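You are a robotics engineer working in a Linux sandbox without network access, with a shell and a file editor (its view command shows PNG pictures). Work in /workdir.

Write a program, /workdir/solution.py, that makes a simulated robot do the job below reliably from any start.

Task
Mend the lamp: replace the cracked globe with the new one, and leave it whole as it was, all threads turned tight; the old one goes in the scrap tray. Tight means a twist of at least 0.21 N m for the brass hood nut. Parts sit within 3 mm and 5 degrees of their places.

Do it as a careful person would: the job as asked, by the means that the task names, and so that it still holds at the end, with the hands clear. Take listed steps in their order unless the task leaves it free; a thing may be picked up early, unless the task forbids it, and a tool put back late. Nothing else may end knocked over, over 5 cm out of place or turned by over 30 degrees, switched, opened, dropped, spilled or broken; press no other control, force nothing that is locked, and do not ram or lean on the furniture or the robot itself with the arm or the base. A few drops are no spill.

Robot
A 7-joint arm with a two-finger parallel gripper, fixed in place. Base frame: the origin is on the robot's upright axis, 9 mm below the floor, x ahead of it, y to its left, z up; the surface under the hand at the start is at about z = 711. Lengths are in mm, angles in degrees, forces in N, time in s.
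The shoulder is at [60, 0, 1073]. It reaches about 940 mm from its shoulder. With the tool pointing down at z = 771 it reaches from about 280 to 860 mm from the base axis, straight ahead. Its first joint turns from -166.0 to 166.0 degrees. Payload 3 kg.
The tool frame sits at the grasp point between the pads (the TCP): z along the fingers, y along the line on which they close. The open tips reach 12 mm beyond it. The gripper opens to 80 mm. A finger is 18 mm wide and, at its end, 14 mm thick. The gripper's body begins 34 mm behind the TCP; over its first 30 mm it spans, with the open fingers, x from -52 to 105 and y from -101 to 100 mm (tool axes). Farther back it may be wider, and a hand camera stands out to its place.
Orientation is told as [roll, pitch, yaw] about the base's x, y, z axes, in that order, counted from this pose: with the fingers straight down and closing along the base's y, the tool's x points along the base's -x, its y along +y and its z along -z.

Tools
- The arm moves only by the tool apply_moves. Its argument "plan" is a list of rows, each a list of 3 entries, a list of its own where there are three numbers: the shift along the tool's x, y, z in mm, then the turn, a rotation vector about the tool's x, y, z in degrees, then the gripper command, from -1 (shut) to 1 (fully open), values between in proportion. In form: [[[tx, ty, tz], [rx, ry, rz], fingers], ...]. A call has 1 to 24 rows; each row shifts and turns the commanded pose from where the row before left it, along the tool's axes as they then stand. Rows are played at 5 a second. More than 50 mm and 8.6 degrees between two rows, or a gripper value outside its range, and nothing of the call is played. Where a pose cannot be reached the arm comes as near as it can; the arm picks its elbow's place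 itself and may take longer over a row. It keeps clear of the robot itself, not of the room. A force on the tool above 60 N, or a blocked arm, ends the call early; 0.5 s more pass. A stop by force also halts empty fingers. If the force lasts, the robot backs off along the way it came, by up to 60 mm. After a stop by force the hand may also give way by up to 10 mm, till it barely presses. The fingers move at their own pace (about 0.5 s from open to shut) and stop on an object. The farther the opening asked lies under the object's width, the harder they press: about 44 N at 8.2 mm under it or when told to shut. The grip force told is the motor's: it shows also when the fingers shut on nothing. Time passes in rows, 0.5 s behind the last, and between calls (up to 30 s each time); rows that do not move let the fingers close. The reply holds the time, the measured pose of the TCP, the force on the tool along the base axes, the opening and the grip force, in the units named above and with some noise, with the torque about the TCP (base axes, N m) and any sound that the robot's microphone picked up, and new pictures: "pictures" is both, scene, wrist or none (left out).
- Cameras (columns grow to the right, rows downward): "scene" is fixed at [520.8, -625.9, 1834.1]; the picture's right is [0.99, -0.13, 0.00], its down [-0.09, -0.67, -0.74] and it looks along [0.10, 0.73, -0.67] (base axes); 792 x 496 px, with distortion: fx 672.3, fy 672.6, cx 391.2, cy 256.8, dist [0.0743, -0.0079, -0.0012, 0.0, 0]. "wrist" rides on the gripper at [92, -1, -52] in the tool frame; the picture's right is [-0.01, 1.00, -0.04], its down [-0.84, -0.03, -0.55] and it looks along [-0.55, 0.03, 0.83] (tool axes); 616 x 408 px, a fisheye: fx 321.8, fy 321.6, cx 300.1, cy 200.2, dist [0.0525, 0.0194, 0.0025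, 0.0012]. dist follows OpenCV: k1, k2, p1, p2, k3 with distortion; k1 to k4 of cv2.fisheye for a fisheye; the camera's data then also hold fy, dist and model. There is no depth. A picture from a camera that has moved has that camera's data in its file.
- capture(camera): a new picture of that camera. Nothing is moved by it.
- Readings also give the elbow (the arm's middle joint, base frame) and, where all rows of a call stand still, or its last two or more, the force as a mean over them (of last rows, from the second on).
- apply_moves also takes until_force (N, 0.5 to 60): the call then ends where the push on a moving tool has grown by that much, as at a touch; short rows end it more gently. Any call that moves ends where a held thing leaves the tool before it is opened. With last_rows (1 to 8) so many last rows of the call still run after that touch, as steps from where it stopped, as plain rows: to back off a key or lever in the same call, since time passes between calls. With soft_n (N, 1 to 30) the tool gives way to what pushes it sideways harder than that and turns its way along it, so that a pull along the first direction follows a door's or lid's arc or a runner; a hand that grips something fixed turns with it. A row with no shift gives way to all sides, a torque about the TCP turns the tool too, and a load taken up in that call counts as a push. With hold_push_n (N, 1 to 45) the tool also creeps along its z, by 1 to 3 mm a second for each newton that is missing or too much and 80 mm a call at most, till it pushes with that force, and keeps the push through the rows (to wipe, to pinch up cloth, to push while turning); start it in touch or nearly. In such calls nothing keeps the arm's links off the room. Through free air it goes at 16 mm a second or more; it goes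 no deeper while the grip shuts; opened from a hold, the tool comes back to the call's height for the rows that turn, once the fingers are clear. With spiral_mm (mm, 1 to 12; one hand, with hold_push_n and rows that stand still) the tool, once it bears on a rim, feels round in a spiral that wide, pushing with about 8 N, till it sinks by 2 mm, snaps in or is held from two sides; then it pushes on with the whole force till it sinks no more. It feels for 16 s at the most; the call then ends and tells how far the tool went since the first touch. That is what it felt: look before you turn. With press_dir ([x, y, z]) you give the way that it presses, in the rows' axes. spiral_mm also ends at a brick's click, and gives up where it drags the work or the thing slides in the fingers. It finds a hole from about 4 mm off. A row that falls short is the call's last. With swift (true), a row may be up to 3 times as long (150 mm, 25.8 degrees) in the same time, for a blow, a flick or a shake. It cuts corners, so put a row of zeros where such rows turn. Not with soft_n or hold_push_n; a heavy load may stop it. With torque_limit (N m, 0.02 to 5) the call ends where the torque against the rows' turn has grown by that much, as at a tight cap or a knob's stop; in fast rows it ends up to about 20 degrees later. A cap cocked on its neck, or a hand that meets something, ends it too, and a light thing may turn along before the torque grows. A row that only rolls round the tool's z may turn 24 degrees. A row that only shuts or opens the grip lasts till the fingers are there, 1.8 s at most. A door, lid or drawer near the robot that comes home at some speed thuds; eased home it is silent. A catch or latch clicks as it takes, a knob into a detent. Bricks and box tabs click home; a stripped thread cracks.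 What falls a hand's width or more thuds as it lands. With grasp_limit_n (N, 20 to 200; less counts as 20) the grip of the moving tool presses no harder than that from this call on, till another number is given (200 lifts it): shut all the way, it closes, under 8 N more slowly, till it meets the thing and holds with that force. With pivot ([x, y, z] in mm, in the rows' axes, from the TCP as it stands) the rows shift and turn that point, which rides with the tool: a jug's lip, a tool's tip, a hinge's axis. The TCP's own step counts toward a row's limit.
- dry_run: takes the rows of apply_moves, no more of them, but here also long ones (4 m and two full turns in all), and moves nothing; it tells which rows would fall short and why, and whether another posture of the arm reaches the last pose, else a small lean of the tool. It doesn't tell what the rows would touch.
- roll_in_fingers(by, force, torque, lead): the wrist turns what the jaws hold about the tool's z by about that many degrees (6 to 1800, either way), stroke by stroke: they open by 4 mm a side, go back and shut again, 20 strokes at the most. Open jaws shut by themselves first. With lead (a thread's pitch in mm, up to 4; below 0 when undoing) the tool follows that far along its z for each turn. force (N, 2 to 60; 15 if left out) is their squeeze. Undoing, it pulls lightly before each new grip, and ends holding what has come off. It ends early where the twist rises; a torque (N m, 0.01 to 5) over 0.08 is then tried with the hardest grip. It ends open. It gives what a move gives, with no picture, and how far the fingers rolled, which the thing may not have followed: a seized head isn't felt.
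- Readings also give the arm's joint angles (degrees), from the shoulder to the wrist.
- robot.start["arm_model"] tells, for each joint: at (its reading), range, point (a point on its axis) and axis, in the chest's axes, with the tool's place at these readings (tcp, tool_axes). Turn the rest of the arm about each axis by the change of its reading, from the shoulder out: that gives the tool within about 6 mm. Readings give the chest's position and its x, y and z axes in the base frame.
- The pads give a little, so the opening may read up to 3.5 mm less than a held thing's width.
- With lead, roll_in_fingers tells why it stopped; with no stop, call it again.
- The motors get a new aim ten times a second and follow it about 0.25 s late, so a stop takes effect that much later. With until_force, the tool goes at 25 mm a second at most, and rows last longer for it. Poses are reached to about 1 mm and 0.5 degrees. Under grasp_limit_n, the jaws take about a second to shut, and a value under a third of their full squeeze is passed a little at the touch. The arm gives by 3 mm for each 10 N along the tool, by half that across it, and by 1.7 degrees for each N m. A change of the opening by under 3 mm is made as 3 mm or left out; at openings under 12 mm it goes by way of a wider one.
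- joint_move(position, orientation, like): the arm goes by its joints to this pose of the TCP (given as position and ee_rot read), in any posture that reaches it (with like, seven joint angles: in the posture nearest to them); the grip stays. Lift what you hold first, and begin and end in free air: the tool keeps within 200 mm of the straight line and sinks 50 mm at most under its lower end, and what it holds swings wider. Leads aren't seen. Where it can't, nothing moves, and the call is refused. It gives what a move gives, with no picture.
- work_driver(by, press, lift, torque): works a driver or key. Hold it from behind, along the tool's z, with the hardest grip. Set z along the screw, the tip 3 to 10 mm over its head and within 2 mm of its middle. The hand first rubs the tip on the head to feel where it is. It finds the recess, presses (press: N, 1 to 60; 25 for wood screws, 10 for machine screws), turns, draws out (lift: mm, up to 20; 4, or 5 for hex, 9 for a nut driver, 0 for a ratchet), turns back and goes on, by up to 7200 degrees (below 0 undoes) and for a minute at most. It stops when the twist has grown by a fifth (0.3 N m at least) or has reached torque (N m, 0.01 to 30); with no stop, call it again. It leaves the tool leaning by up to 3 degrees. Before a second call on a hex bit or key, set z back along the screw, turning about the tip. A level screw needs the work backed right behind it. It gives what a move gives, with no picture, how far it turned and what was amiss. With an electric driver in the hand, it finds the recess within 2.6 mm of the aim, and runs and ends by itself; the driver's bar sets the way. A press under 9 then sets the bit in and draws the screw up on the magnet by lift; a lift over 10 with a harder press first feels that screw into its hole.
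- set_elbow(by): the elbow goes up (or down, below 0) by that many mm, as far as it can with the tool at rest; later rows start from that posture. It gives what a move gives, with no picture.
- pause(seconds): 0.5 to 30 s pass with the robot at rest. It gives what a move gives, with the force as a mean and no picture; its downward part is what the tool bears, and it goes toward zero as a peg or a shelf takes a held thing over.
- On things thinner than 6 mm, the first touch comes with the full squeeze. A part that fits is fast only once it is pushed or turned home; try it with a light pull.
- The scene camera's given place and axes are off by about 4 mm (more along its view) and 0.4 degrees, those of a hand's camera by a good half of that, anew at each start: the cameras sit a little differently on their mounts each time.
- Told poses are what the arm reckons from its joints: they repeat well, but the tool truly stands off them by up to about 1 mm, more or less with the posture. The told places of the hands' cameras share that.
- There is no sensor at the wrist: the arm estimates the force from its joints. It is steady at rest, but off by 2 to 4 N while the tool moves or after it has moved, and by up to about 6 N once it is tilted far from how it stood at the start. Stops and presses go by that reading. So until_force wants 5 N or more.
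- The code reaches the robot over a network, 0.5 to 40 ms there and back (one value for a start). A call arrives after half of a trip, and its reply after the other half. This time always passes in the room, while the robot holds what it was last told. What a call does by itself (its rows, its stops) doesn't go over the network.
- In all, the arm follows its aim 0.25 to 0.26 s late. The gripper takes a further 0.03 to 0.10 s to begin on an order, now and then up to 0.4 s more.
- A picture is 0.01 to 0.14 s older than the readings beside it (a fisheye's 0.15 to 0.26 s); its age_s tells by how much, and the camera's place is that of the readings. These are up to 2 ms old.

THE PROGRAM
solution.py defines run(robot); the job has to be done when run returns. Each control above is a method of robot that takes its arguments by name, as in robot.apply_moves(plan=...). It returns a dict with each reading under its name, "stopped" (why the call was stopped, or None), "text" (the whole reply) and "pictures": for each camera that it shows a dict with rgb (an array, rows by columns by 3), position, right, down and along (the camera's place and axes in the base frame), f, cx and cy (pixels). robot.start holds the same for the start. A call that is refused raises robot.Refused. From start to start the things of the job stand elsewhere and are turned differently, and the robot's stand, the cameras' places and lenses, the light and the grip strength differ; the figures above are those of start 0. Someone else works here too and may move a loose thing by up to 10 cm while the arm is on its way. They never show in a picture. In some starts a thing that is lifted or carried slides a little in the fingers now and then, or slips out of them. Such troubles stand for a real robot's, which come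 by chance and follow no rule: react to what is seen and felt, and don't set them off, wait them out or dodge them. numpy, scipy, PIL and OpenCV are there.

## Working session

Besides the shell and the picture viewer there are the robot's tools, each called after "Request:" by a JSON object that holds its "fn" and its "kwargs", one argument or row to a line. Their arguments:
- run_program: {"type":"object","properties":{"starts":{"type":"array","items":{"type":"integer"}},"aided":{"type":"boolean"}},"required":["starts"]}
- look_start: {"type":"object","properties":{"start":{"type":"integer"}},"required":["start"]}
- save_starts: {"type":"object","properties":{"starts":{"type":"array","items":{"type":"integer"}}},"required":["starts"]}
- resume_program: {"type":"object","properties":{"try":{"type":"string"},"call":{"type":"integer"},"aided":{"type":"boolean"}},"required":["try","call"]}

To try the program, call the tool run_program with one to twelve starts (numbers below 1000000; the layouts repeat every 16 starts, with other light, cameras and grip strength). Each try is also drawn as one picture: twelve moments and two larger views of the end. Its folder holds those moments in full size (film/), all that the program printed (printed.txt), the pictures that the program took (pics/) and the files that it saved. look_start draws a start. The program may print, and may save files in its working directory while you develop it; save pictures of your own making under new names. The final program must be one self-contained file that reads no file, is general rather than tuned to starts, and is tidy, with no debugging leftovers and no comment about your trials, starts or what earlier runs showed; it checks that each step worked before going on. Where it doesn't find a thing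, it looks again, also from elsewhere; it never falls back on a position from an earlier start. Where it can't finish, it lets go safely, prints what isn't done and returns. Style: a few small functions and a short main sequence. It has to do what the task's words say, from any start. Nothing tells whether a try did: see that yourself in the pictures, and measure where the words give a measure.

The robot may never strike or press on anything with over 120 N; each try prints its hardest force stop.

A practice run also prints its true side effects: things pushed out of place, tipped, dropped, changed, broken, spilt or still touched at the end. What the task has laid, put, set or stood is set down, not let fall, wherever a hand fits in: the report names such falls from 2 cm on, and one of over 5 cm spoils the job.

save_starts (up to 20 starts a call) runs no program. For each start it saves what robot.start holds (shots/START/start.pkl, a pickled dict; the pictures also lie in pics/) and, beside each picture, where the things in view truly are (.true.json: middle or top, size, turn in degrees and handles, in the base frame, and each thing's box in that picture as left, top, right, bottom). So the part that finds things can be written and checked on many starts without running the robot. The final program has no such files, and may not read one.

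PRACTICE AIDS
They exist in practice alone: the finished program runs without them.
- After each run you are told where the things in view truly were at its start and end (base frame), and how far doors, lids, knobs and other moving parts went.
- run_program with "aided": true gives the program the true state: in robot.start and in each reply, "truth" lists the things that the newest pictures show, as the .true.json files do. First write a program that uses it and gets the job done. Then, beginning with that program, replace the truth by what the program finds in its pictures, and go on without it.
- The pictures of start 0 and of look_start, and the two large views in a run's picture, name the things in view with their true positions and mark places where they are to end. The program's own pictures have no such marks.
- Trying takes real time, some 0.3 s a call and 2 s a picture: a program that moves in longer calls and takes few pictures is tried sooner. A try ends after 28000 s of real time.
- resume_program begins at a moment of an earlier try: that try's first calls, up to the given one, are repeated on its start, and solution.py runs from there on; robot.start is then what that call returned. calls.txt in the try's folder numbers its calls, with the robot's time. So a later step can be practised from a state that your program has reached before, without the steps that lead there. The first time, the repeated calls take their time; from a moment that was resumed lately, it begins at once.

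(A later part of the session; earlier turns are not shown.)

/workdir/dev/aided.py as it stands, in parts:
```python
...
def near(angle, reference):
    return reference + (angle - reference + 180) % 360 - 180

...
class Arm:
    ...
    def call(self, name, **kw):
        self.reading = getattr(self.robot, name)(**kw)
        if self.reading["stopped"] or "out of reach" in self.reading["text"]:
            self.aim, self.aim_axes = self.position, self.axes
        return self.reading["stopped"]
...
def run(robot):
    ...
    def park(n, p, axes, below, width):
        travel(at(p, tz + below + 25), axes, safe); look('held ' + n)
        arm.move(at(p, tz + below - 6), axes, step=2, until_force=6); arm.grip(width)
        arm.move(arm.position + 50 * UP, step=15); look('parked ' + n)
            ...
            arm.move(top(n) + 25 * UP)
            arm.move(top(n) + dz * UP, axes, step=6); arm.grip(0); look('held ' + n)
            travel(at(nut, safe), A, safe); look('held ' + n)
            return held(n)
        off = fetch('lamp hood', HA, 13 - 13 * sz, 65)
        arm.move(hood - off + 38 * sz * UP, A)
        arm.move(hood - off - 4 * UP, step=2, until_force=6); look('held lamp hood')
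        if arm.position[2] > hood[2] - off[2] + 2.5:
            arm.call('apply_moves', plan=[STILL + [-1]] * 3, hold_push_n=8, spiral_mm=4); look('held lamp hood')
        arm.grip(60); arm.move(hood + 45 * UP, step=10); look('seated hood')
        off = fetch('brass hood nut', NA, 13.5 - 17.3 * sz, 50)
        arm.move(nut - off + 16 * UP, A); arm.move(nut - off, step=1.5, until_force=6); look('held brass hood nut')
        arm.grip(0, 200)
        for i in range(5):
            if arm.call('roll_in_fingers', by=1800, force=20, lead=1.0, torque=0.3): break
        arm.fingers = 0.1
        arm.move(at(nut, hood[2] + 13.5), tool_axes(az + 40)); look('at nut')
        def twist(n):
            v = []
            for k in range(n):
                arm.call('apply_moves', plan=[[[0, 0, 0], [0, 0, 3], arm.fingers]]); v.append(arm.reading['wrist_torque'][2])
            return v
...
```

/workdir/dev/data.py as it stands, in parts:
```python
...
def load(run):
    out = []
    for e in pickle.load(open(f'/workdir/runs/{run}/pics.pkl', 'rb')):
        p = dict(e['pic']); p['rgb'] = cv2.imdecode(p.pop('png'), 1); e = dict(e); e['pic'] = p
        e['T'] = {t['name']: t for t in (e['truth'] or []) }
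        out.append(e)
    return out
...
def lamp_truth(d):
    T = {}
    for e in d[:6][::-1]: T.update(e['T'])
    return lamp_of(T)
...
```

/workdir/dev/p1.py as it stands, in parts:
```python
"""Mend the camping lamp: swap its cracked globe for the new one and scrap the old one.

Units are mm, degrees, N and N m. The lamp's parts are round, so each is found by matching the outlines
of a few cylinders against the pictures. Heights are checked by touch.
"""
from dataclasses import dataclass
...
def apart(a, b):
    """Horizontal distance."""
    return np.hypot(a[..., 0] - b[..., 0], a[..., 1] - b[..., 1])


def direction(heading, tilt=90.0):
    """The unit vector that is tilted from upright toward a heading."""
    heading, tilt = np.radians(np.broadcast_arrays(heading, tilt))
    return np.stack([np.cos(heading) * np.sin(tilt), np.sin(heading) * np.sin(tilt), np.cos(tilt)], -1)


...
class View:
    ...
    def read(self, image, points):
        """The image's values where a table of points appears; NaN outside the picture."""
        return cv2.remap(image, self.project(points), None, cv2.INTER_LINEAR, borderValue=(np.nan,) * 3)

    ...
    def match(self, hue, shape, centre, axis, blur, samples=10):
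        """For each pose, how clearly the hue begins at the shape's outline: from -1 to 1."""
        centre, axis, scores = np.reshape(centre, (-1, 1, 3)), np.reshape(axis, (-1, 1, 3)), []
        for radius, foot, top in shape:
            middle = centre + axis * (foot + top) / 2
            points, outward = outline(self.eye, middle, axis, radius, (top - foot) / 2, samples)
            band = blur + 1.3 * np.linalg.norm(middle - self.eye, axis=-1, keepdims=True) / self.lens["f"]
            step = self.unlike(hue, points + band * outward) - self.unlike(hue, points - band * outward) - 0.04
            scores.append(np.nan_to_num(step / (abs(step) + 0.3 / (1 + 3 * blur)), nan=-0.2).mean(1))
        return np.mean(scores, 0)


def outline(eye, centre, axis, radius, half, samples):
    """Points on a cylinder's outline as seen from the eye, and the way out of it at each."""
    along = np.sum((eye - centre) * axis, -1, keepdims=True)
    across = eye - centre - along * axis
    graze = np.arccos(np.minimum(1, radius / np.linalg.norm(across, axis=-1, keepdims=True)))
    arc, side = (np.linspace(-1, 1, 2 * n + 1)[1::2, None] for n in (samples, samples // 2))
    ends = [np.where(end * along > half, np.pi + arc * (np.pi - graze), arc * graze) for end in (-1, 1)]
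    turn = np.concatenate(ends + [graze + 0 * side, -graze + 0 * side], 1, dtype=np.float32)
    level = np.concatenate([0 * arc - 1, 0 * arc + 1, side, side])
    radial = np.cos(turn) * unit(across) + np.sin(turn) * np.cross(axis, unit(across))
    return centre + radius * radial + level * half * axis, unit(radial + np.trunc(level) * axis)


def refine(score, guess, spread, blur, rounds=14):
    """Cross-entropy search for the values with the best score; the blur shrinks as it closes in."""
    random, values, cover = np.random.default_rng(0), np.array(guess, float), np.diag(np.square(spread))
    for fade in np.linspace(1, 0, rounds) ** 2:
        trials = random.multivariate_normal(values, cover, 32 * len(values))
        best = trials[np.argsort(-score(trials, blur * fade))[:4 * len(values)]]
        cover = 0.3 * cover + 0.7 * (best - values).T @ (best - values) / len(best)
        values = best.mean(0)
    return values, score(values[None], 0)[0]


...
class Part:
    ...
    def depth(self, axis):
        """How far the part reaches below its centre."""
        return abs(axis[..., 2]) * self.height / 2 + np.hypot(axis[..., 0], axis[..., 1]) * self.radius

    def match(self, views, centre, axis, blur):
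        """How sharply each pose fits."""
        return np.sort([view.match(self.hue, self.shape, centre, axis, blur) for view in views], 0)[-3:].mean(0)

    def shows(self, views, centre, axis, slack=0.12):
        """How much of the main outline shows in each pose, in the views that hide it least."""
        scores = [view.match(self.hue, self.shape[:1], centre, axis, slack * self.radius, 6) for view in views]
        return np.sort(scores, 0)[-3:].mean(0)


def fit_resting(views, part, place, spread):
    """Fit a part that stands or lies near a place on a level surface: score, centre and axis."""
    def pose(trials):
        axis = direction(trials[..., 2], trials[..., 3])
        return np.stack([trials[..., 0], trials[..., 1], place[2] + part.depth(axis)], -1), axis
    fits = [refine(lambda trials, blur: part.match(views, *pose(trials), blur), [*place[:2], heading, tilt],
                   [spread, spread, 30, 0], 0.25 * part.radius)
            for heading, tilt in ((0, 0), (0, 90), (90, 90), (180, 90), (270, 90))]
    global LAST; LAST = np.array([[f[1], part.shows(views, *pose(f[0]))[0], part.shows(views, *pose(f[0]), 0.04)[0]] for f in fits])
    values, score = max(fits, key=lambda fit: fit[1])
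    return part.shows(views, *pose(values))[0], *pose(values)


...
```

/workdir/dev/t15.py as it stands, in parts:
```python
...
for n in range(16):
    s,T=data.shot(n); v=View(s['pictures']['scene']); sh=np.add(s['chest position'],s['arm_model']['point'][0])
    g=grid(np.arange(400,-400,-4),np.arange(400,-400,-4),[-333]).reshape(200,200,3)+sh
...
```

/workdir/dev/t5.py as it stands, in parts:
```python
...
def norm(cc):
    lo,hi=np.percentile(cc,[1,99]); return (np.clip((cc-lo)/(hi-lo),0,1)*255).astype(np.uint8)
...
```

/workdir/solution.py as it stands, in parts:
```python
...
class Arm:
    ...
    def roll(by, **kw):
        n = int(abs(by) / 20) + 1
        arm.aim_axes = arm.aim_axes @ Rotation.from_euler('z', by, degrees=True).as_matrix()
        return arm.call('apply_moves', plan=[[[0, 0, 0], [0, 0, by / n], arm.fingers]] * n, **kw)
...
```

```bash
cd /workdir; cat dev/slides.py; python3 dev/slides.py runs/007_* runs/008_* runs/009_* 2>&1 | cut -c1-260 | head -50; cat runs/009_start1/solution.py | sed -n '66,100p' | cut -c1-220
```

```text
import re,sys,ast,numpy as np
for run in sys.argv[1:]:
    import pickle;T={t['name']:(t['centre'],t['yaw'],0) for t in pickle.load(open(run+'/pics.pkl','rb'))[0]['truth'] if 'centre' in t};prev=None;print('==',run); t0=None
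    for l in open(run+'/log.txt'):
        ch=[]
        for k,v in re.findall(r'\|([a-z ]+) (\([^|]*\))',l):
            v=ast.literal_eval(v); 
            if k in T: ch.append((k,np.subtract(v[0],T[k][0])))
            T[k]=v
        m=re.search(r'#(\d+) .* t([\d.]+) p(\[[^]]*\]).* w([\d.]+)/([\d.]+)',l)
        if not m: continue
        p=np.array(eval(m[3]));w=float(m[4]);f=float(m[5])
        k=min([k for k in T if ('globe' in k if w>40 else 'nut' in k or 'hood' in k)],key=lambda k:np.linalg.norm(np.array(T[k][0])+[0,0,{'g':25,'h':13,'n':6}[k.split()[-1][0]]]-p),default=None) if prev is None else prev[0]
        for kk,d in ch:
            if np.linalg.norm(d)>4 and (prev is None or prev[0]!=kk) and 'roll' not in l and 'lead' not in l: print('  #',m[1],'t',m[2],'MOVED',kk,d,'dist',round(np.linalg.norm(np.array(T[kk][0])-d-p)),T[kk][2])
        if prev is not None:
            k=prev[0]; off=np.array(T[k][0])-p
            if abs(off[2]-prev[1][2])>1.6 or abs(np.hypot(*off[:2])-np.hypot(*prev[1][:2]))>1.6 or abs(T[k][2]-prev[2])>2: print('  #',m[1],'t',m[2],'held',round(float(m[2])-t0,1),k,'off',np.round(prev[1],1),'->',np.round(off,1),'tilt',T[k][2],'w',w,f,'LEFT' if 'left the tool' in l else '')
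        if f>5 and w>10 and k:
            if prev is None: t0=float(m[2])
            prev=(k,np.array(T[k][0])-p,T[k][2])
        else: prev=None
== runs/007_start1
  # 69 t 273.6 held 8.3 cracked globe off [ -0.3  -0.2 -33. ] -> [  0.6  -0.7 -35.8] tilt 0 w 49.6 21.4 
  # 73 t 279.7 held 14.4 cracked globe off [  0.5  -0.4 -36.1] -> [  3.   -2.2 -43.5] tilt 0 w 79.6 0.0 
  # 126 t 343.4 MOVED brass hood nut [ 41 -48   0] dist 42 0
== runs/007_start10
  # 65 t 274.8 held 4.0 cracked globe off [ -0.2   0.1 -31.7] -> [  -0.7    0.6 -141.1] tilt 0 w 27.5 0.1 LEFT
  # 90 t 304.1 held 3.3 new globe off [ -0.4  -0.3 -29.5] -> [  0.5  -0.6 -31.3] tilt 0 w 43.5 21.6 
  # 95 t 310.2 held 9.4 new globe off [ -1.2  -0.8 -32.9] -> [  0.    0.2 -11.2] tilt 0 w 43.8 22.8 
  # 113 t 329.1 MOVED new globe [  80  103 -173] dist 44 87
  # 115 t 330.1 MOVED new globe [18 44 -7] dist 243 90
== runs/007_start5
  # 67 t 246.7 held 6.9 cracked globe off [  0.    0.  -39.3] -> [ -0.2   0.1 -46.1] tilt 0 w 55.2 22.9 
  # 69 t 248.4 held 8.6 cracked globe off [ -0.2   0.1 -46.1] -> [ -0.2  -0.7 -60.5] tilt 0 w 51.2 0.0 
  # 71 t 248.9 MOVED cracked globe [ 19  22 -30] dist 60 64
  # 72 t 253.8 MOVED cracked globe [-24   9 -14] dist 38 90
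  # 73 t 255.3 MOVED cracked globe [-17   2   0] dist 51 90
== runs/007_start8
== runs/008_start10
  # 152 t 393.0 held 1.9 brass hood nut off [ 0.3  0.7 -5. ] -> [ 0.4  0.6 -6.6] tilt 0 w 20.8 22.4 
== runs/008_start15
  # 84 t 306.0 MOVED scrap tray [  1 -10   0] dist 195 0
  # 84 t 306.0 held 18.4 cracked globe off [ -0.7  -0.8 -20.2] -> [   4.3   -3.4 -183.1] tilt 90 w 80.0 0.0 
  # 85 t 307.6 MOVED cracked globe [-5  2  0] dist 253 90
== runs/008_start2
  # 29 t 279.9 held 6.7 brass hood nut off [ 0.1  0.1 -8.5] -> [ -0.2  -0.3 -10.4] tilt 1 w 21.9 60.7 
  # 51 t 306.7 held 5.0 lamp hood off [ -0.4  -0.1 -12.7] -> [  10.6  -11.7 -244.6] tilt 0 w 14.7 0.1 LEFT
  # 55 t 312.4 MOVED lamp hood [ 0 -6  1] dist 30 0
  # 72 t 338.6 held 4.2 cracked globe off [  0.1  -0.6 -14.4] -> [ -0.2  -0.7 -35.9] tilt 0 w 46.9 25.2 
  # 132 t 417.4 held 2.0 lamp hood off [  0.    0.1 -13.5] -> [  0.1   0.  -20.5] tilt 0 w 29.4 20.9 
  # 159 t 506.9 held 68.5 brass hood nut off [ 0.4 -0.4 -5.6] -> [ 0.6 -1.2 -9.6] tilt 0 w 35.4 0.1 
== runs/008_start3
  # 36 t 204.5 held 17.3 brass hood nut off [-0.1  0.3 -7.2] -> [  5.6 -10.7  -6.9] tilt 0 w 49.9 0.1 
  # 81 t 268.8 held 19.2 cracked globe off [ -0.4   0.3 -21.6] -> [ -3.4  -7.8 -29.7] tilt 0 w 80.1 0.0 
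  # 132 t 339.0 held 2.1 lamp hood off [  0.9   1.  -13.6] -> [  0.1  -0.1 -18.3] tilt 0 w 33.0 22.6 
== runs/008_start5
  # 28 t 193.9 held 6.7 brass hood nut off [ 0.1 -0.2 -5.9] -> [ 0.3  0.8 -7.8] tilt 0 w 26.4 58.3 
  # 105 t 297.9 held 3.6 new globe off [  0.3   0.6 -23.4] -> [  27.4   -8.2 -273. ] tilt 91 w 40.6 0.1 LEFT
  # 106 t 300.1 MOVED new globe [ 5  2 -1] dist 402 90
== runs/008_start6
  # 116 t 451.6 held 15.5 new globe off [ -0.3  -0.6 -12.1] -> [ -1.3  -1.6 -18.1] tilt 0 w 79.7 0.0 
== runs/009_start1
  # 41 t 50.9 held 1.9 new globe off [-0.1 -0.1 -6.3] -> [  0.8   2.2 -45.5] tilt 2 w 49.2 39.2 
  # 57 t 70.0 held 1.3 new globe off [-0.5  0.3 -6.4] -> [  0.    2.  -40.7] tilt 0 w 49.6 20.9 
== runs/009_start10
== runs/009_start16
== runs/009_start17
== runs/009_start18
== runs/009_start2
== runs/009_start23
  # 18 t 22.7 held 12.5 new globe off [-0.3 -0.7 -5.8] -> [-0.3 -1.7 -7.9] tilt 0 w 80.1 0.1 

def run(robot):
    arm = Arm(robot)
    T = {}
    def upd(r):
        for t in r['truth']:
            T[t['name']] = t
    def look(tag, cam='wrist'):
        upd(robot.capture(camera=cam))
    def top(n):
        t = T[n]
        return at(t['centre'], t['foot_top_z'][1]) if 'centre' in t else np.array(t['top'])
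    upd(robot.start)
    lamp = top('brass hood nut'); tz = T['new globe']['foot_top_z'][0]
    for force in (200, 200, 200, 25, 25, 25):
        g = top('new globe'); b = arm.bearing(g)
        if T['new globe']['tilt'] > 5: break
        yaw = np.degrees(np.arctan2(*(lamp - g)[1::-1])); yaw = b + np.clip(near(yaw, b + 45) - b, -90, 180)
        A = tool_axes(yaw)
        if arm.position[2] > tz + 300: arm.move(at(g, tz + 330) - 50 * heading(b), A); arm.move(g + 130 * UP - 20 * heading(b), A); look('g')
        for k in range(2): arm.move(top('new globe') + 20 * UP, A); upd(arm.reading)
        g = top('new globe'); arm.move(g + 20 * UP, A); arm.move(g - 28 * UP, A, step=8); arm.grip(0, force)
        p = arm.position + 70 * UP - 10 * heading(b)
        for k in range(8): arm.move(p + (k % 2) * 40 * UP, A, step=20)
        upd(arm.reading)
        if arm.reading['grip_width'] > 30: arm.move(arm.position - (T['new globe']['foot_top_z'][0] - tz) * UP, step=10)
        arm.grip(80); arm.move(at(arm.position, tz + 110)); upd(arm.reading)


# ---- development only: logs every call, and keeps pictures with the truth ----
import pickle as _pickle, sys as _sys, time as _time
class _Log:
    def __init__(s, robot):
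        s._r = robot; s.start = robot.start; s.Refused = robot.Refused; s.pics = []; s.n = 0; s.last = {}; s.lines = []
        s._keep(robot.start, 'start')
```

```bash
cd /workdir; for r in runs/011_*; do echo $r; grep '>>' $r/log.txt | paste - - | cut -c1-200; done
```

```text
runs/011_start11
>> DROP brass hood nut 96 169 245	>> LANDED brass hood nut at [-85.  16.   0.] tilt 0
>> DROP lamp hood 128 207 246	>> LANDED lamp hood at [-117.  -63.    0.] tilt 0
>> DROP cracked globe 65 181 279	>> LANDED cracked globe at [-183. -102. -672.] tilt 90
runs/011_start12
>> DROP brass hood nut 129 205 290	>> LANDED brass hood nut at [-113.  -56.    0.] tilt 0
>> DROP lamp hood 94 153 289	>> LANDED lamp hood at [-1246.  -178.  -780.] tilt 0
>> DROP cracked globe 150 188 286	>> LANDED cracked globe at [-210.  -74.  -11.] tilt 90
runs/011_start13
>> DROP brass hood nut 150 134 196	>> LANDED brass hood nut at [-107.  107.    0.] tilt 0
>> DROP lamp hood 117 140 291	>> LANDED lamp hood at [-152.   52.    0.] tilt 0
>> DROP cracked globe 100 210 341	>> LANDED cracked globe at [-274. -110.  -12.] tilt 90
runs/011_start14
>> DROP brass hood nut 59 209 280	>> LANDED brass hood nut at [-100. -141.   -6.] tilt 86
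>> DROP lamp hood 29 140 279	>> LANDED lamp hood at [  1.   1. 251.] tilt 1
>> DROP cracked globe 100 161 324	>> LANDED cracked globe at [  0.   0. 129.] tilt 0
runs/011_start24
>> DROP brass hood nut 143 204 267	>> LANDED brass hood nut at [-134.  -60.    0.] tilt 0
>> DROP lamp hood 98 197 267	>> LANDED lamp hood at [-303.  -33.    0.] tilt 180
>> DROP cracked globe 150 196 205	>> LANDED cracked globe at [-280.  138.  -10.] tilt 90
runs/011_start4
>> DROP brass hood nut 76 168 280	>> LANDED brass hood nut at [-214.    6.    0.] tilt 180
>> DROP lamp hood 150 134 172	>> LANDED lamp hood at [-121.  102.    0.] tilt 0
>> DROP cracked globe 149 197 324	>> LANDED cracked globe at [-137.  -42.    0.] tilt 0
runs/011_start7
>> DROP brass hood nut 36 216 257	>> LANDED brass hood nut at [-182. -159.   -5.] tilt 86
>> DROP lamp hood 150 230 143	>> LANDED lamp hood at [-103.  -94.    0.] tilt 0
>> DROP cracked globe 150 152 259	>> LANDED cracked globe at [-143.   70.    0.] tilt 0
runs/011_start9
>> DROP brass hood nut 61 169 280	>> LANDED brass hood nut at [-164.    5.    0.] tilt 180
>> DROP lamp hood 128 166 279	>> LANDED lamp hood at [-135.   29.   -3.] tilt 10
>> DROP cracked globe 75 133 324	>> LANDED cracked globe at [-355.  457.   -9.] tilt 90
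```

```bash
cd /workdir; cat > dev/full.py <<'E'
"""Mend the camping lamp: swap its cracked globe for the new one and scrap the old one.

Units are mm, degrees, N and N m. The lamp's parts are round, so each is found by matching the outlines
of a few cylinders against the pictures. Heights are measured and checked by touch.
"""
from dataclasses import dataclass

import cv2
import numpy as np
from numpy.linalg import norm
from scipy.spatial.transform import Rotation

UP = np.array([0.0, 0.0, 1.0])

# Hues, as the first two channels of View.colour give them.
RED, BRASS, BLUE, GLASS = (2.6, 0.1), (0.9, 1.2), (-1.0, -0.5), (-0.5, -0.1)

# The lamp's proportions as cylinders (radius, foot, top) above the table; its width and height are measured.
TANK = [(53.4, 18.5, 62.3)]
GLOBE = [(26, 123, 196), (26, 196, 196)]
HOOD = [(39.7, 190, 192), (17, 204, 216.3)]
NUT = [(12.6, 220.7, 233)]
BULK = [(66, 0, 125), (42, 0, 233.5)]
LAMP_HEIGHT, ROD_HEIGHT = 233.5, 227.5
THREAD_LENGTH, THREAD_PITCH = 5.6, 1.0

TIP, PALM = 12, 34               # the finger tips reach beyond the TCP, the palm stands behind it
FIRM, LIGHT = 200, 20            # grip limits
STROKE = (-60, 140)              # the yaws, from the lamp's bearing, between which the nut is turned
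STROKE_LEAD = THREAD_PITCH * (STROKE[1] - STROKE[0]) / 360
TWIST_AIM, TWIST_LEAST = 0.42, 0.26
SEEN = 0.4                       # the least score of a thing that is really there
TRIES = 10


class Mishap(Exception):
    """A step went wrong, and may be tried again."""


class Stuck(Exception):
    """A step cannot be done."""


# ---------------------------------------------------------------- geometry

def unit(vector):
    return vector / (norm(vector, axis=-1, keepdims=True) + 1e-9)


def grid(*ranges):
    return np.stack(np.meshgrid(*ranges, indexing="ij"), -1).reshape(-1, len(ranges)).astype(float)


def square(centre, half, step):
    """A level grid of places."""
    return centre + grid(np.arange(-half, half, step), np.arange(-half, half, step), [0])


def at(point, z):
    return np.array([point[0], point[1], z])


def apart(a, b):
    """Horizontal distance."""
    return np.hypot(a[..., 0] - b[..., 0], a[..., 1] - b[..., 1])


def direction(heading, tilt=90.0):
    """The unit vector that is tilted from upright toward a heading."""
    heading, tilt = np.radians(np.broadcast_arrays(heading, tilt))
    return np.stack([np.cos(heading) * np.sin(tilt), np.sin(heading) * np.sin(tilt), np.cos(tilt)], -1)


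def heading_of(vector):
    return np.degrees(np.arctan2(vector[1], vector[0]))


def angle(a, b):
    return np.degrees(np.arccos(np.clip(a @ b, -1, 1)))


def tool_axes(pose):
    """A pose is the TCP (3 values), the swing of the fingers out of plumb (2) and the yaw."""
    turn = Rotation.from_rotvec(at(pose[3:], 0), degrees=True) * Rotation.from_rotvec(pose[5] * UP, degrees=True)
    return turn.as_matrix() * [-1, 1, -1]


def scaled(shape, wide, tall, origin=0.0):
    return [(radius * wide, (foot - origin) * tall, (top - origin) * tall) for radius, foot, top in shape]


def outline(eye, centre, axis, radius, half, samples):
    """Points on a cylinder's outline as seen from the eye, and the way out of it at each."""
    along = np.sum((eye - centre) * axis, -1, keepdims=True)
    across = eye - centre - along * axis
    graze = np.arccos(np.minimum(1, radius / norm(across, axis=-1, keepdims=True)))
    arc, side = (np.linspace(-1, 1, 2 * n + 1)[1::2, None] for n in (samples, samples // 2))
    ends = [np.where(end * along > half, np.pi + arc * (np.pi - graze), arc * graze) for end in (-1, 1)]
    turn = np.concatenate(ends + [graze + 0 * side, -graze + 0 * side], 1, dtype=np.float32)
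    level = np.concatenate([0 * arc - 1, 0 * arc + 1, side, side])
    radial = np.cos(turn) * unit(across) + np.sin(turn) * np.cross(axis, unit(across))
    return centre + radius * radial + level * half * axis, unit(radial + np.trunc(level) * axis)


# ---------------------------------------------------------------- seeing

class View:
    """A picture and its camera. colour holds two log ratios, which shade leaves alone, and a little brightness."""

    def __init__(self, picture, shift=(0, 0, 0)):
        self.lens = picture
        self.axes = np.array([picture["right"], picture["down"], picture["along"]], float).T
        self.eye = picture["position"] + self.axes @ shift
        self.light = np.log(cv2.GaussianBlur(np.float32(picture["rgb"]), (0, 0), 0.7) + 10)
        self.colour = self.light @ np.float32([[2, 0, 0.08], [-2, 1, 0.08], [0, -1, 0.08]])

    def project(self, points):
        lens = self.lens
        x, y, z = np.moveaxis(np.float32((points - self.eye) @ self.axes), -1, 0)
        side = np.sqrt(x * x + y * y) + 1e-6
        ray, terms = np.minimum(np.arctan2(side, z), 1.4), lens["dist"][:4]
        if lens["model"] != "fisheye":
            ray, terms = np.tan(np.minimum(ray, 0.9)), terms[:2]
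        gain = ray * np.polyval(np.float32([*terms[::-1], 1]), ray * ray) / side
        return np.float32(np.stack([lens["cx"] + lens["f"] * gain * x, lens["cy"] + lens["fy"] * gain * y], -1))

    def read(self, image, points):
        """The image's values where a table of points appears; NaN outside the picture."""
        return np.concatenate([cv2.remap(image, self.project(points[first:first + 30000]), None, cv2.INTER_LINEAR,
                                         borderValue=(np.nan,) * 3) for first in range(0, len(points), 30000)])

    def contrast(self, hue, inside, outside):
        """How much nearer to the hue the inside points are. Without a hue, any change that is alike all round."""
        inner, outer = self.read(self.colour, inside), self.read(self.colour, outside)
        if hue:
            return norm(outer[..., :2] - np.float32(hue), axis=-1) - norm(inner[..., :2] - np.float32(hue), axis=-1)
        change = inner - outer
        usual = unit(np.nansum(change / (norm(change, axis=-1, keepdims=True) + 0.05), 1, keepdims=True))
        return np.sum(change * usual, -1)

    def match(self, hue, shape, centre, axis, blur, samples=10):
        """For each pose, how clearly the hue begins at the shape's outline: from -1 to 1."""
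        centre, axis, scores = np.reshape(centre, (-1, 1, 3)), np.reshape(axis, (-1, 1, 3)), []
        for radius, foot, top in shape:
            middle = centre + axis * (foot + top) / 2
            points, outward = outline(self.eye, middle, axis, radius, (top - foot) / 2, samples)
            band = outward * (blur + 1.3 * norm(middle - self.eye, axis=-1, keepdims=True) / self.lens["f"])
            step = self.contrast(hue, points - band, points + band) - 0.04
            scores.append(np.nan_to_num(step / (abs(step) + 0.3 / (1 + 3 * blur)), nan=-0.2).mean(1))
        return np.mean(scores, 0)


@dataclass(eq=False)
class Part:
    name: str
    hue: tuple
    shape: list           # cylinders about its centre
    tilts: tuple          # at which it can rest
    height: float
    width: float          # where it is gripped
    hold: float           # the TCP's height over its centre
    seat: np.ndarray      # its centre on the lamp
    centre: np.ndarray    # None while its place is unknown
    axis: np.ndarray

    @property
    def radius(self):
        return self.shape[0][0]

    def depth(self, axis):
        """How far the part reaches below its centre."""
        return abs(axis[..., 2]) * self.height / 2 + np.hypot(axis[..., 0], axis[..., 1]) * self.radius

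    def match(self, views, centre, axis, blur):
        """How sharply each pose fits."""
        return np.sort([view.match(self.hue, self.shape, centre, axis, blur) for view in views], 0)[-3:].mean(0)

    def shows(self, views, centre, axis, slack=0.12):
        """How much of the main outline shows in each pose, in the views that hide it least."""
        scores = [view.match(self.hue, self.shape[:1], centre, axis, slack * self.radius, 6) for view in views]
        return np.sort(scores, 0)[-3:].mean(0)


def lamp_parts(base, wide, tall):
    """The nut, the hood, the cracked globe and the new globe of a lamp of this size."""
    def part(name, hue, shape, tilts, foot, top, width, grip, seated=True):
        middle = (foot + top) / 2
        seat = base + UP * middle * tall
        return Part(name, hue, scaled(shape, wide, tall, middle), tilts, (top - foot) * tall, width * wide,
                    grip - middle * tall, seat, seat if seated else None, UP)
    over_rod = ROD_HEIGHT * tall + 2 - PALM
    return (part("nut", BRASS, NUT, (0, 90, 180), 216.3, LAMP_HEIGHT, 26, 216.3 * tall + TIP + 3),
            part("hood", RED, HOOD, (0,), 190, 216.3, 34, 203.3 * tall + TIP + 1),
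            part("cracked globe", None, GLOBE, (0, 90), 123, 196, 52, over_rod),
            part("new globe", GLASS, GLOBE, (0, 90), 123, 196, 52, over_rod, seated=False))


def refine(score, guess, spread, blur, rounds=14):
    """Cross-entropy search for the values with the best score; the blur shrinks as it closes in."""
    random, values, cover = np.random.default_rng(0), np.array(guess, float), np.diag(np.square(spread))
    for fade in np.linspace(1, 0, rounds) ** 2:
        trials = random.multivariate_normal(values, cover, 32 * len(values))
        best = trials[np.argsort(-score(trials, blur * fade))[:4 * len(values)]]
        cover = 0.3 * cover + 0.7 * (best - values).T @ (best - values) / len(best)
        values = best.mean(0)
    return values, score(values[None], 0)[0]


def guess_lamp(views, hand):
    """The place below the hand's level at which a red tank and a red hood show best in all views."""
    places = grid(np.arange(-300, 950, 20), np.arange(-900, 901, 20), hand[2] - np.arange(280, 650, 20))
    places = places[abs(np.hypot(places[:, 0], places[:, 1]) - 650) < 320]
    aside, high, sign = np.array([[-35, 45, 1], [35, 45, 1], [0, 35, 1], [-22, 197, 1], [22, 197, 1],
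                                  [-80, 45, -1], [80, 45, -1], [-60, 197, -1], [60, 197, -1]]).T
    score = 0
    for view in views:
        red = np.clip((view.colour[..., 0] - 0.9) / 0.6, 0, 1)
        across = unit(np.cross(places - view.eye, UP))[:, None]
        score += np.nan_to_num(view.read(red, places[:, None] + aside[:, None] * across + high[:, None] * UP)) @ sign
    return np.median(places[score > score.max() - 0.3], 0)


def fit_lamp(views, guess, spread, blur):
    """Fit the lamp's base (3 values), its width and height factors, and the camera's shift on its mount (3)."""
    def score(trials, blur):
        wide, tall = trials.T[3:5, :, None, None]
        return np.mean([view.match(hue, scaled(shape[:1], wide, tall), trials[:, :3] - trials[:, 5:] @ view.axes.T,
                                   UP, blur)
                        for view in views for hue, shape in ((RED, TANK), (RED, HOOD), (BRASS, NUT))], 0)
    values, _ = refine(score, [*guess, 0, 0, 0], spread, blur, rounds=24)
    DBG("lamp", values, _, score(values[None], blur / 3)[0])
    if score(values[None], blur / 3)[0] < SEEN:
        raise Mishap("the lamp does not show")
    return values


def fit_resting(views, part, place):
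    """Fit a part that stands or lies near a place on a level surface: score, centre and axis."""
    def pose(trials):
        axis = direction(trials[..., 2], trials[..., 3])
        return np.stack([trials[..., 0], trials[..., 1], place[2] + part.depth(axis)], -1), axis
    fits = [refine(lambda trials, blur: part.match(views, *pose(trials), blur), [*place[:2], heading, tilt],
                   [8, 8, 30, 0], 0.25 * part.radius)
            for tilt in part.tilts for heading in ((0, 90, 180, 270) if tilt == 90 else (0,))]
    centre, axis = pose(max(fits, key=lambda fit: fit[1])[0])
    DBG("fit", part.name, centre, axis, np.array([f[1] for f in fits]), part.shows(views, centre, axis))
    return part.shows(views, centre, axis)[0], centre, axis


def scan_table(views, part, places):
    """The poses in which a part seems to rest at any of the places, best first."""
    score, fits = part.shows(views, places + UP * part.height / 2, UP, 0.35), []
    for _ in range(5):
        place = places[score.argmax()]
        score[apart(places, place) < 3 * part.radius] = -1
        fits.append(fit_resting(views, part, place))
    return [fit[1:] for fit in sorted(fits, key=lambda fit: -fit[0]) if fit[0] > SEEN]


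def find_tray(views, near):
    """The corners of the blue tray that stands near a place, or None."""
    cells = square(near + 18 * UP, 520, 4).reshape(260, 260, 3)
    unlike = np.array([norm(view.read(view.colour, cells)[..., :2] - BLUE, axis=-1) for view in views])
    blue = 3 * np.sum(unlike < 0.65, 0) > np.sum(np.isfinite(unlike), 0)
    blue = cv2.morphologyEx(np.uint8(blue), cv2.MORPH_OPEN, np.ones((3, 3)))
    patches = cv2.findContours(blue, cv2.RETR_EXTERNAL, cv2.CHAIN_APPROX_SIMPLE)[0]
    for patch in sorted(patches, key=cv2.contourArea, reverse=True):
        box = cv2.minAreaRect(np.float32(cells[patch[:, 0, 1], patch[:, 0, 0], :2]))
        if 90 < min(box[1]) and max(box[1]) < 200:
            DBG("tray", np.array(box[0]), np.array(box[1]))
            return np.array([at(corner, near[2]) for corner in cv2.boxPoints(box)])
    return None


def card_columns(views, places, inward):
    """Columns (x, y, radius, top) that cover the standing leaflet, which leans away from the robot."""
    lines, votes = places[:, None] + np.arange(0, 130, 10)[:, None] * inward, []
    for view in views:
        blue = view.light[..., 2]
        paper = (blue > np.median(blue) + 0.35) & (norm(view.colour[..., :2], axis=-1) < 0.45)
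        paper = cv2.morphologyEx(np.float32(paper), cv2.MORPH_OPEN, np.ones((2, 2)))
        votes.append(view.read(cv2.morphologyEx(paper, cv2.MORPH_CLOSE, np.ones((35, 35))), lines) > 0.5)
    card = np.sum(votes, 0) >= 2
    return [(x, y, 10, z + 23 * row.sum()) for (x, y, z), row in zip(places, card) if row[0]]


# ---------------------------------------------------------------- moving

class Arm:
    """Moves the arm. aim is the commanded pose, held the width of what the fingers carry."""

    def __init__(self, robot):
        self.robot, self.reading = robot, robot.start
        self.shoulder = np.add(robot.start["chest position"], robot.start["arm_model"]["point"][0])
        self.aim, self.lean, self.fingers, self.held = self.measured(), 0, 1.0, 0

    @property
    def position(self):
        return np.array(self.reading["position"], float)

    @property
    def lag(self):
        """How far something keeps the hand above its aim."""
        return self.position[2] - self.aim[2]

    def bearing(self, point):
        return heading_of(point[:3] - self.shoulder)

    def wound(self, point, yaw):
        """The same yaw, counted within the range of the last joint."""
        least = self.bearing(point) - 135
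        return least + (yaw - least) % 360

    def measured(self):
        turn = Rotation.from_euler("xyz", self.reading["ee_rot"], degrees=True)
        swing = unit(np.cross(UP, turn.apply(UP))) * angle(UP, turn.apply(UP))
        yaw = (Rotation.from_rotvec(-swing, degrees=True) * turn).as_rotvec(degrees=True)[2]
        return np.array([*self.position, *swing[:2], self.wound(self.position, yaw)])

    def wrist(self, pose):
        along = tool_axes(pose)[:, 2]
        inward = self.shoulder - pose[:3]
        return pose[:3] - 207 * along + 88 * unit(inward - (inward @ along) * along)

    def pose(self, point, yaw, lean=0):
        """The fingers lean toward the yaw as asked, and outward as far as it takes to reach the point."""
        pose = np.array([*point[:3], *lean * direction(yaw - 90)[:2], self.wound(point, yaw)])
        for _ in range(90):
            if norm(self.wrist(pose) - self.shoulder) < 715:
                break
            pose[3:5] += 0.5 * direction(self.bearing(point) - 90)[:2]
        return pose

    def rows(self, goal, count):
        poses, rows = np.linspace(self.aim, goal, count + 1), []
        for last, pose in zip(poses, poses[1:]):
            back = tool_axes(last).T
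            turn = Rotation.from_matrix(back @ tool_axes(pose)).as_rotvec(degrees=True)
            rows.append([*np.round([back @ (pose - last)[:3], turn], 5).tolist(), self.fingers])
        return rows

    def reaches(self, pose):
        return "fall short" not in self.robot.dry_run(plan=self.rows(pose, 12))["text"]

    def play(self, rows, **options):
        """Play rows; whether they ended early, which is a mishap unless an option asks for it."""
        self.reading = self.robot.apply_moves(plan=rows, **options)
        stop = self.reading["stopped"] or ("out of reach" if "out of reach" in self.reading["text"] else "")
        slipped = self.held and self.reading["grip_width"] < self.held - 6
        if stop and "until_force" in options and apart(self.aim, self.position) < 3:
            self.aim[2] = self.position[2]
        elif stop or slipped or "spiral_mm" in options:
            self.aim = self.measured()
        if slipped:
            self.held = 0
            raise Mishap("it slipped out of the fingers")
        if stop and not options:
            raise Mishap(f"the arm stopped: {stop}")
        return bool(stop)

    def move(self, point, yaw=None, lean=None, step=35, **options):
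        """Go along a straight line; whether a touch ended it."""
        self.lean = self.lean if lean is None else lean
        goal = self.pose(point, self.aim[5] if yaw is None else yaw, self.lean)
        shift, swing, spin = map(norm, np.split(goal - self.aim, [3, 5]))
        rows = self.rows(goal, int(max(shift / step, (swing + spin) / (8 if shift + swing else 20))) + 1)
        self.aim = goal
        return any(self.play(rows[first:first + 24], **options) for first in range(0, len(rows), 24))

    def lift(self, by, **options):
        return self.move(self.aim[:3] + by * UP, **options)

    def grip(self, width, force=FIRM):
        self.fingers, self.held = float(np.clip(width / 40 - 1, -1, 1)), 0
        self.play(self.rows(self.aim, 3), grasp_limit_n=force)
        return self.reading["grip_width"]

    def grasp(self, width):
        found = self.grip(width - 25)
        if not -6 < found - width < 3:
            raise Mishap("the fingers missed it")
        self.held = found

    def touch(self, lowest):
        """Go down till the hand rests on something or is at the lowest level; its height then."""
        for _ in range(60):
            touched = self.move(at(self.aim, min(lowest, self.aim[2])), step=3, until_force=6)
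            self.lift(-3)
            if self.lag > 1.6 or not touched:
                break
        level = self.position[2]
        self.move(at(self.aim, level))
        return level

    def feel_for_hole(self):
        self.play(self.rows(self.aim, 3), hold_push_n=8, spiral_mm=4)

    def comes_free(self):
        """Pull lightly at what is gripped; if it stays fast, ease off again."""
        rest = self.aim[:3]
        for pull in (4, 6.5):
            self.move(rest + pull * UP, step=2)
            if self.lag < -1.4:
                self.move(rest)
                return False
        return True


def hand_points(opening):
    """Points on the outside of the fingers, the gripper's body and the camera, in the tool's frame."""
    levels = (-PALM, -90)
    return np.vstack([grid((-9, 9), (-opening / 2 - 14, opening / 2 + 14), (TIP, -PALM)),
                      grid((-32, 0, 32), np.linspace(-102, 102, 7), levels),
                      grid((-52,), np.linspace(-50, 50, 5), levels),
                      grid((60, 86, 112), (-25, 0, 25), levels)])


# ---------------------------------------------------------------- the job

class Job:
    """What is known of the table, and the steps of the work."""

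    def __init__(self, robot):
        self.robot, self.arm = robot, Arm(robot)
        self.home, self.camera_shift = self.arm.position, np.zeros(3)
        self.card, self.tray, self.load = [], None, np.array([0 * UP, -UP])

    def set_lamp(self, values):
        self.base, self.size, self.camera_shift = values[:3], values[3:5], values[5:]
        self.table, self.bearing = values[2], self.arm.bearing(values)
        self.parts = self.nut, self.hood, self.old, self.new = lamp_parts(self.base, *self.size)

    # ------------------------------------------------------------ looking

    def look(self, camera="wrist"):
        return View(self.robot.capture(camera=camera)["pictures"][camera], self.camera_shift * (camera == "wrist"))

    def survey(self, place):
        """Three views of a place from high up, and the scene camera's."""
        arm, views = self.arm, []
        bearing, distance = arm.bearing(place), np.clip(apart(place, arm.shoulder) - 200, 330, 700)
        middle = at(arm.shoulder, self.home[2]) + distance * direction(bearing)
        arm.move(at(arm.aim, self.home[2]))
        for aside in (0, 180, -180):
            arm.move(middle + aside * direction(bearing + 90), bearing, 0)
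            views.append(self.look())
        return views + [self.look("scene")]

    def measure_lamp(self, place):
        """Fit the lamp from afar, touch its top and the table, and fit it again from close by."""
        arm, views = self.arm, self.survey(place)
        self.set_lamp(fit_lamp(views[:3], [*guess_lamp(views, self.home), 1, 1], [12, 12, 12, .05, .05, 0, 0, 0], 12))
        places = square(self.base, 450, 18)
        self.card = card_columns(views[:3], places[apart(places, self.base) > 120], -direction(self.bearing))
        self.tray = find_tray(views, self.base)
        spare = scan_table(views, self.new, self.free_places(self.new, self.base))[:1] or [(None, UP)]
        self.new.centre, self.new.axis = spare[0]
        top = self.top() + self.feel(self.nut, 25)
        self.travel(*self.free_spot(self.nut), gap=50)
        table = arm.touch(self.table - 25) - TIP
        views = []
        for yaw in self.bearing + np.array([-80, 0, 85, 170]):
            self.travel(self.base - 15 * (direction(self.bearing) + direction(yaw)), yaw)
            views.append(self.look())
        self.set_lamp(fit_lamp(views, [*at(self.base, table), self.size[0], (top - table) / LAMP_HEIGHT],
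                               [4, 4, 0, .02, 0, 2, 2, 2], 4))
        self.new.centre, self.new.axis = spare[0]

    def find_lamp(self):
        views = [View(picture) for picture in self.robot.start["pictures"].values()]
        for turn in (None, 0, -50, 50, -100):
            try:
                if turn is not None:
                    views = self.survey(self.arm.shoulder + 600 * direction(self.arm.bearing(self.home) + turn))
                return self.measure_lamp(guess_lamp(views, self.home))
            except Mishap as mishap:
                print(f"Looking again: {mishap}.")
        raise Stuck("the lamp was not found")

    def lookouts(self):
        """Surveys of ever more of the table: the place looked at and the views."""
        for out, aside in ((0, 0), (-200, 0), (200, 0), (-150, 330), (-150, -330)):
            place = self.base + out * direction(self.bearing) + aside * direction(self.bearing + 90)
            yield place, self.survey(place)

    def free_places(self, part, near):
        """The places on the table at which the part might be."""
        places = square(near, 440, 4 + part.radius / 7)
        places = places[(abs(apart(places, self.base) - 340) < 275) & (apart(places, self.arm.shoulder) < 950)]
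        for other in self.others(part):
            places = places[apart(places, other.centre) > other.radius + 0.7 * part.radius]
        return places

    def approach(self, part):
        """Come down over a part on the table, fitting its pose on the way; whether it is there to be taken."""
        views = []
        for gap in (np.inf, 50):
            grasp = self.best_grasp(part)
            if not grasp:
                return False
            self.travel(*grasp, gap=gap)
            self.arm.grip(80)
            views.append(self.look())
            score, part.centre, part.axis = fit_resting(views, part, at(part.centre, self.table))
            if min(score, part.shows(views[-1:], part.centre, part.axis)[0]) < SEEN:
                return False
        return True

    def search(self, part):
        """Find a part anew: on the lamp by touch, or else on the table."""
        proud = self.feel(part)
        if proud > -3:
            part.centre, part.axis = part.seat + proud * UP, UP
            return
        for place, views in self.lookouts():
            for part.centre, part.axis in scan_table(views, part, self.free_places(part, place))[:3]:
                if self.approach(part):
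                    return
        part.centre = None
        raise Stuck(f"the {part.name} is nowhere within sight and reach")

    # ------------------------------------------------------------ keeping clear

    def top(self):
        return self.table + LAMP_HEIGHT * self.size[1]

    def on_lamp(self, part):
        return apart(part.centre, self.base) < 1

    def others(self, part):
        """The other parts that are on the table."""
        return [other for other in self.parts
                if other is not part and other.centre is not None and not self.on_lamp(other)]

    def obstacles(self, part):
        """Columns (x, y, radius, top) round the robot's stand and all on the table but the part."""
        columns = self.card + [(*self.arm.shoulder[:2], 260, self.arm.shoulder[2] - 320)]
        columns += [(*self.base[:2], radius, self.table + top) for radius, _, top in scaled(BULK, *self.size)]
        columns += [(*other.centre[:2], max(other.radius, other.height / 2), 2 * other.centre[2] - self.table)
                    for other in self.others(part)]
        if self.tray is not None:
            rim = np.linspace(self.tray, np.roll(self.tray, 1, 0), 16).reshape(-1, 3)
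            columns += [(x, y, 4, self.table + 38) for x, y, _ in rim]
        return np.array(columns)

    def room(self, pose, hand, columns):
        """How far the hand and the wrist stay from the columns; below zero if they would meet the table."""
        axes, wrist = tool_axes(pose), self.arm.wrist(pose)
        joints = [pose[:3] - 140 * axes[:, 2], pose[:3] - 220 * axes[:, 2], wrist,
                  wrist + 75 * direction(self.arm.bearing(pose) + 90)]
        points = np.vstack([pose[:3] + hand @ axes.T, joints])
        radii = np.repeat([0, 58], [len(hand), len(joints)])
        if min(points[:, 2] - radii) < self.table + 2:
            return -1
        gaps = np.maximum(apart(points[:, None], columns) - columns[:, 2], points[:, 2:] - columns[:, 3])
        return min(gaps.min(1) - radii)

    def choose(self, part, options):
        """Of the options (cost, point, yaw, lean), the cheapest that has room and is in reach, or None."""
        hand, columns, rated = hand_points(part.width + 20), self.obstacles(part), []
        for cost, *option in options:
            pose = self.arm.pose(*option)
            room, wound = self.room(pose, hand, columns), pose[5] - self.arm.bearing(pose)
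            if room > 1 and -105 < wound < 195:
                rated.append((cost + 0.05 * abs(wound) + 400 / min(room, 45), option, pose))
        rated.sort(key=lambda entry: entry[0])
        DBG("choose", [(round(c), o[0], round(o[1]), o[2], round(self.room(p, hand, columns))) for c, o, p in rated[:1]])
        return next((option for _, option, pose in rated[:60] if self.arm.reaches(pose)), None)

    def best_grasp(self, part):
        """A part that has fallen over is taken with a lean, so that the hand can stand it up afterwards."""
        tilt, options = angle(part.axis, UP), []
        yaws = (heading_of(part.axis) + np.array([0, 180]) if 45 < tilt < 135
                else self.arm.bearing(part.centre) + np.arange(0, 360, 10))
        for yaw, lean in grid(yaws, range(-50, 25, 5) if tilt > 45 and part is not self.old else [0]):
            axis, point = part.axis, part.centre + part.hold * UP
            if tilt > 45:
                point = at(part.centre, max(part.centre[2], self.table + TIP + 6))
            if tilt > 45 and part is self.new:
                axis = direction(yaw)
                point += (part.height / 2 - 16) * axis
            options.append((angle(axis, direction(yaw, -lean)), point, yaw, lean))
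        return self.choose(part, options)

    def set_down_options(self, part, places, leans):
        """Ways to rest the held part at one of the places (cost, place), as steady and upright as can be."""
        for cost, place in places:
            for yaw, lean in grid(self.arm.bearing(place) + np.arange(-60, 121, 30), leans):
                offset, axis = self.load @ tool_axes(self.arm.pose(place, yaw, lean)).T
                point, tilt = place + part.depth(axis) * UP - offset, angle(axis, UP)
                unsteady = abs(tilt - 90 * round(tilt / 90))
                yield cost + tilt + 2 * unsteady, at(point, max(point[2], place[2] + TIP + 5)), yaw, lean

    def free_spot(self, part):
        """How to set the held part down on the robot's side of the lamp."""
        places = [(0.04 * (distance + abs(turn)), self.base - distance * direction(self.bearing + turn))
                  for distance, turn in grid((160, 210), range(-120, 121, 20))]
        taken = [other.centre for other in self.others(part)] + ([] if self.tray is None else [self.tray.mean(0)])
        places = [(cost, place) for cost, place in places
                  if 390 < apart(place, self.arm.shoulder) < 750 and all(apart(place, t) > 110 for t in taken)]
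        spot = self.choose(part, self.set_down_options(part, places, [0] if self.plumb() else range(-50, 45, 5)))
        if not spot:
            raise Stuck(f"there is no room to set the {part.name} down")
        return spot

    def plumb(self):
        """Whether the held part's axis lies along the fingers."""
        return angle(self.load[1], -UP) < 2

    def rise(self):
        """Go straight up, till the hand and what it holds can pass over the lamp."""
        hanging = self.carried.hold + self.carried.height / 2 if self.arm.held else 0
        level = self.top() + max(50, hanging + 20)
        if abs(self.arm.aim[2] - level) > 1:
            self.arm.move(at(self.arm.aim, level))

    def travel(self, point, yaw, lean=0, gap=np.inf):
        """Go over the lamp's top to above a point, and come down till the gap to it is left."""
        arm = self.arm
        if gap == np.inf or np.any(abs(arm.pose(point, yaw, lean) - arm.aim) > (12, 12, np.inf, 12, 12, 15)):
            self.rise()
        arm.move(at(point, arm.aim[2]), yaw, lean)
        if point[2] + gap < arm.aim[2] - 5:
            arm.move(point + gap * UP)

    # ------------------------------------------------------------ taking and putting

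    def feel(self, part, below=4):
        """How far the part's top stands above its place on the lamp, by touch."""
        level = part.seat[2] + part.height / 2 + TIP
        self.travel(part.seat, self.bearing)
        self.arm.grip(part.width - 13)
        proud = self.arm.touch(level - below) - level
        DBG("feel", part.name, proud)
        self.rise()
        return proud

    def take(self, part):
        arm = self.arm
        if part.centre is None or not (self.on_lamp(part) or self.approach(part)):
            self.search(part)
        grasp = (part.centre + part.hold * UP, self.bearing, 0) if self.on_lamp(part) else self.best_grasp(part)
        if not grasp:
            raise Mishap("there is no room for the hand")
        self.travel(*grasp, gap=50)
        arm.grip(part.width + 20)
        if arm.move(*grasp, step=5, until_force=12) and arm.position[2] > grasp[0][2] + 8:
            raise Mishap("the fingers met something on their way down")
        if part is self.nut and self.on_lamp(part):
            self.unscrew()
        arm.grasp(part.width)
        self.load = np.array([part.centre - grasp[0], part.axis]) @ tool_axes(arm.aim)
        if part is self.new and self.load[1, 2] > 0:
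            self.load[1] *= -1  # a globe may stand on either end
        self.carried, part.centre = part, None
        arm.lift(part.height + 25, step=6)

    def set_down(self, part, point, yaw, lean):
        self.travel(point, yaw, lean, gap=85)
        if not -10 < self.arm.touch(point[2] - 10) - point[2] < 22:
            self.tray = None
            raise Mishap("it did not come to rest where it should")
        offset, axis = self.load @ tool_axes(self.arm.aim).T
        part.axis = direction(heading_of(axis), 90 * round(angle(axis, UP) / 90))
        part.centre = at(point + offset, self.table + part.depth(part.axis))
        self.let_go(part)

    def let_go(self, part):
        self.arm.grip(part.width + 20)
        self.arm.lift(35, step=10)
        self.rise()

    def park(self, part):
        self.set_down(part, *self.free_spot(part))

    def look_into_tray(self):
        """Look at the tray from above, following it if it has been moved; the views."""
        lookouts = self.lookouts()
        for _ in range(TRIES):
            if self.tray is None:
                place, views = next(lookouts, (self.base, []))
                self.tray = find_tray(views, place) if views else None
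                continue
            middle, views = at(self.tray.mean(0), self.table), []
            for yaw in self.arm.bearing(middle) + np.array([-25, 25]):
                self.travel(middle - 40 * direction(yaw), yaw)
                views.append(self.look())
            self.tray = find_tray(views, middle)
            if self.tray is not None and apart(self.tray.mean(0), middle) < 25:
                return views
        raise Stuck("the scrap tray was not found")

    def scrap(self, part):
        self.look_into_tray()
        spot = self.choose(part, self.set_down_options(part, [(0, self.tray.mean(0) + 4 * UP)], [0]))
        if not spot:
            raise Stuck("the scrap tray is out of reach")
        self.set_down(part, *spot)
        views = self.look_into_tray()
        if not scan_table(views, part, square(self.tray.mean(0) + 4 * UP, 40, 5)):
            raise Mishap("it does not show in the tray")

    def lower_onto_lamp(self, part, yaw, proud=0.0):
        """Lower the held part over the rod till it rests; if it stands high, feel round for the way in."""
        level = part.seat[2] + part.hold + proud
        self.travel(part.seat, yaw)
        high = self.arm.touch(level - 5) - level
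        if 2.5 < high < 30:
            self.arm.feel_for_hole()
            high = self.arm.touch(level - 5) - level
        DBG("high", part.name, high)
        if high > 9:
            raise Mishap("it does not go down into its place")

    def seat(self, part):
        self.lower_onto_lamp(part, self.bearing)
        self.let_go(part)
        if abs(self.feel(part)) > 2:
            raise Mishap("it does not sit right")
        part.centre, part.axis = part.seat, UP

    # ------------------------------------------------------------ the nut

    def regrip_nut(self, proud, yaw):
        """Open the fingers and bring them round the nut, which stands so far above its place."""
        self.arm.grip(self.nut.width + 16)
        self.arm.move(self.nut.seat + (self.nut.hold + np.clip(proud, 0, THREAD_LENGTH + 1)) * UP)
        self.arm.move(self.arm.aim, self.bearing + yaw)

    def unscrew(self):
        for stroke in range(24):
            self.regrip_nut(self.nut.centre[2] - self.nut.seat[2] + stroke * STROKE_LEAD, STROKE[0])
            self.arm.grip(0)
            self.arm.move(self.arm.aim, self.bearing + STROKE[1])
            if self.arm.comes_free():
                return
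        raise Mishap("it does not come off the rod")

    def twist(self):
        """Turn a little further; the torque about the rod."""
        self.arm.move(self.arm.aim, self.arm.aim[5] - 3)
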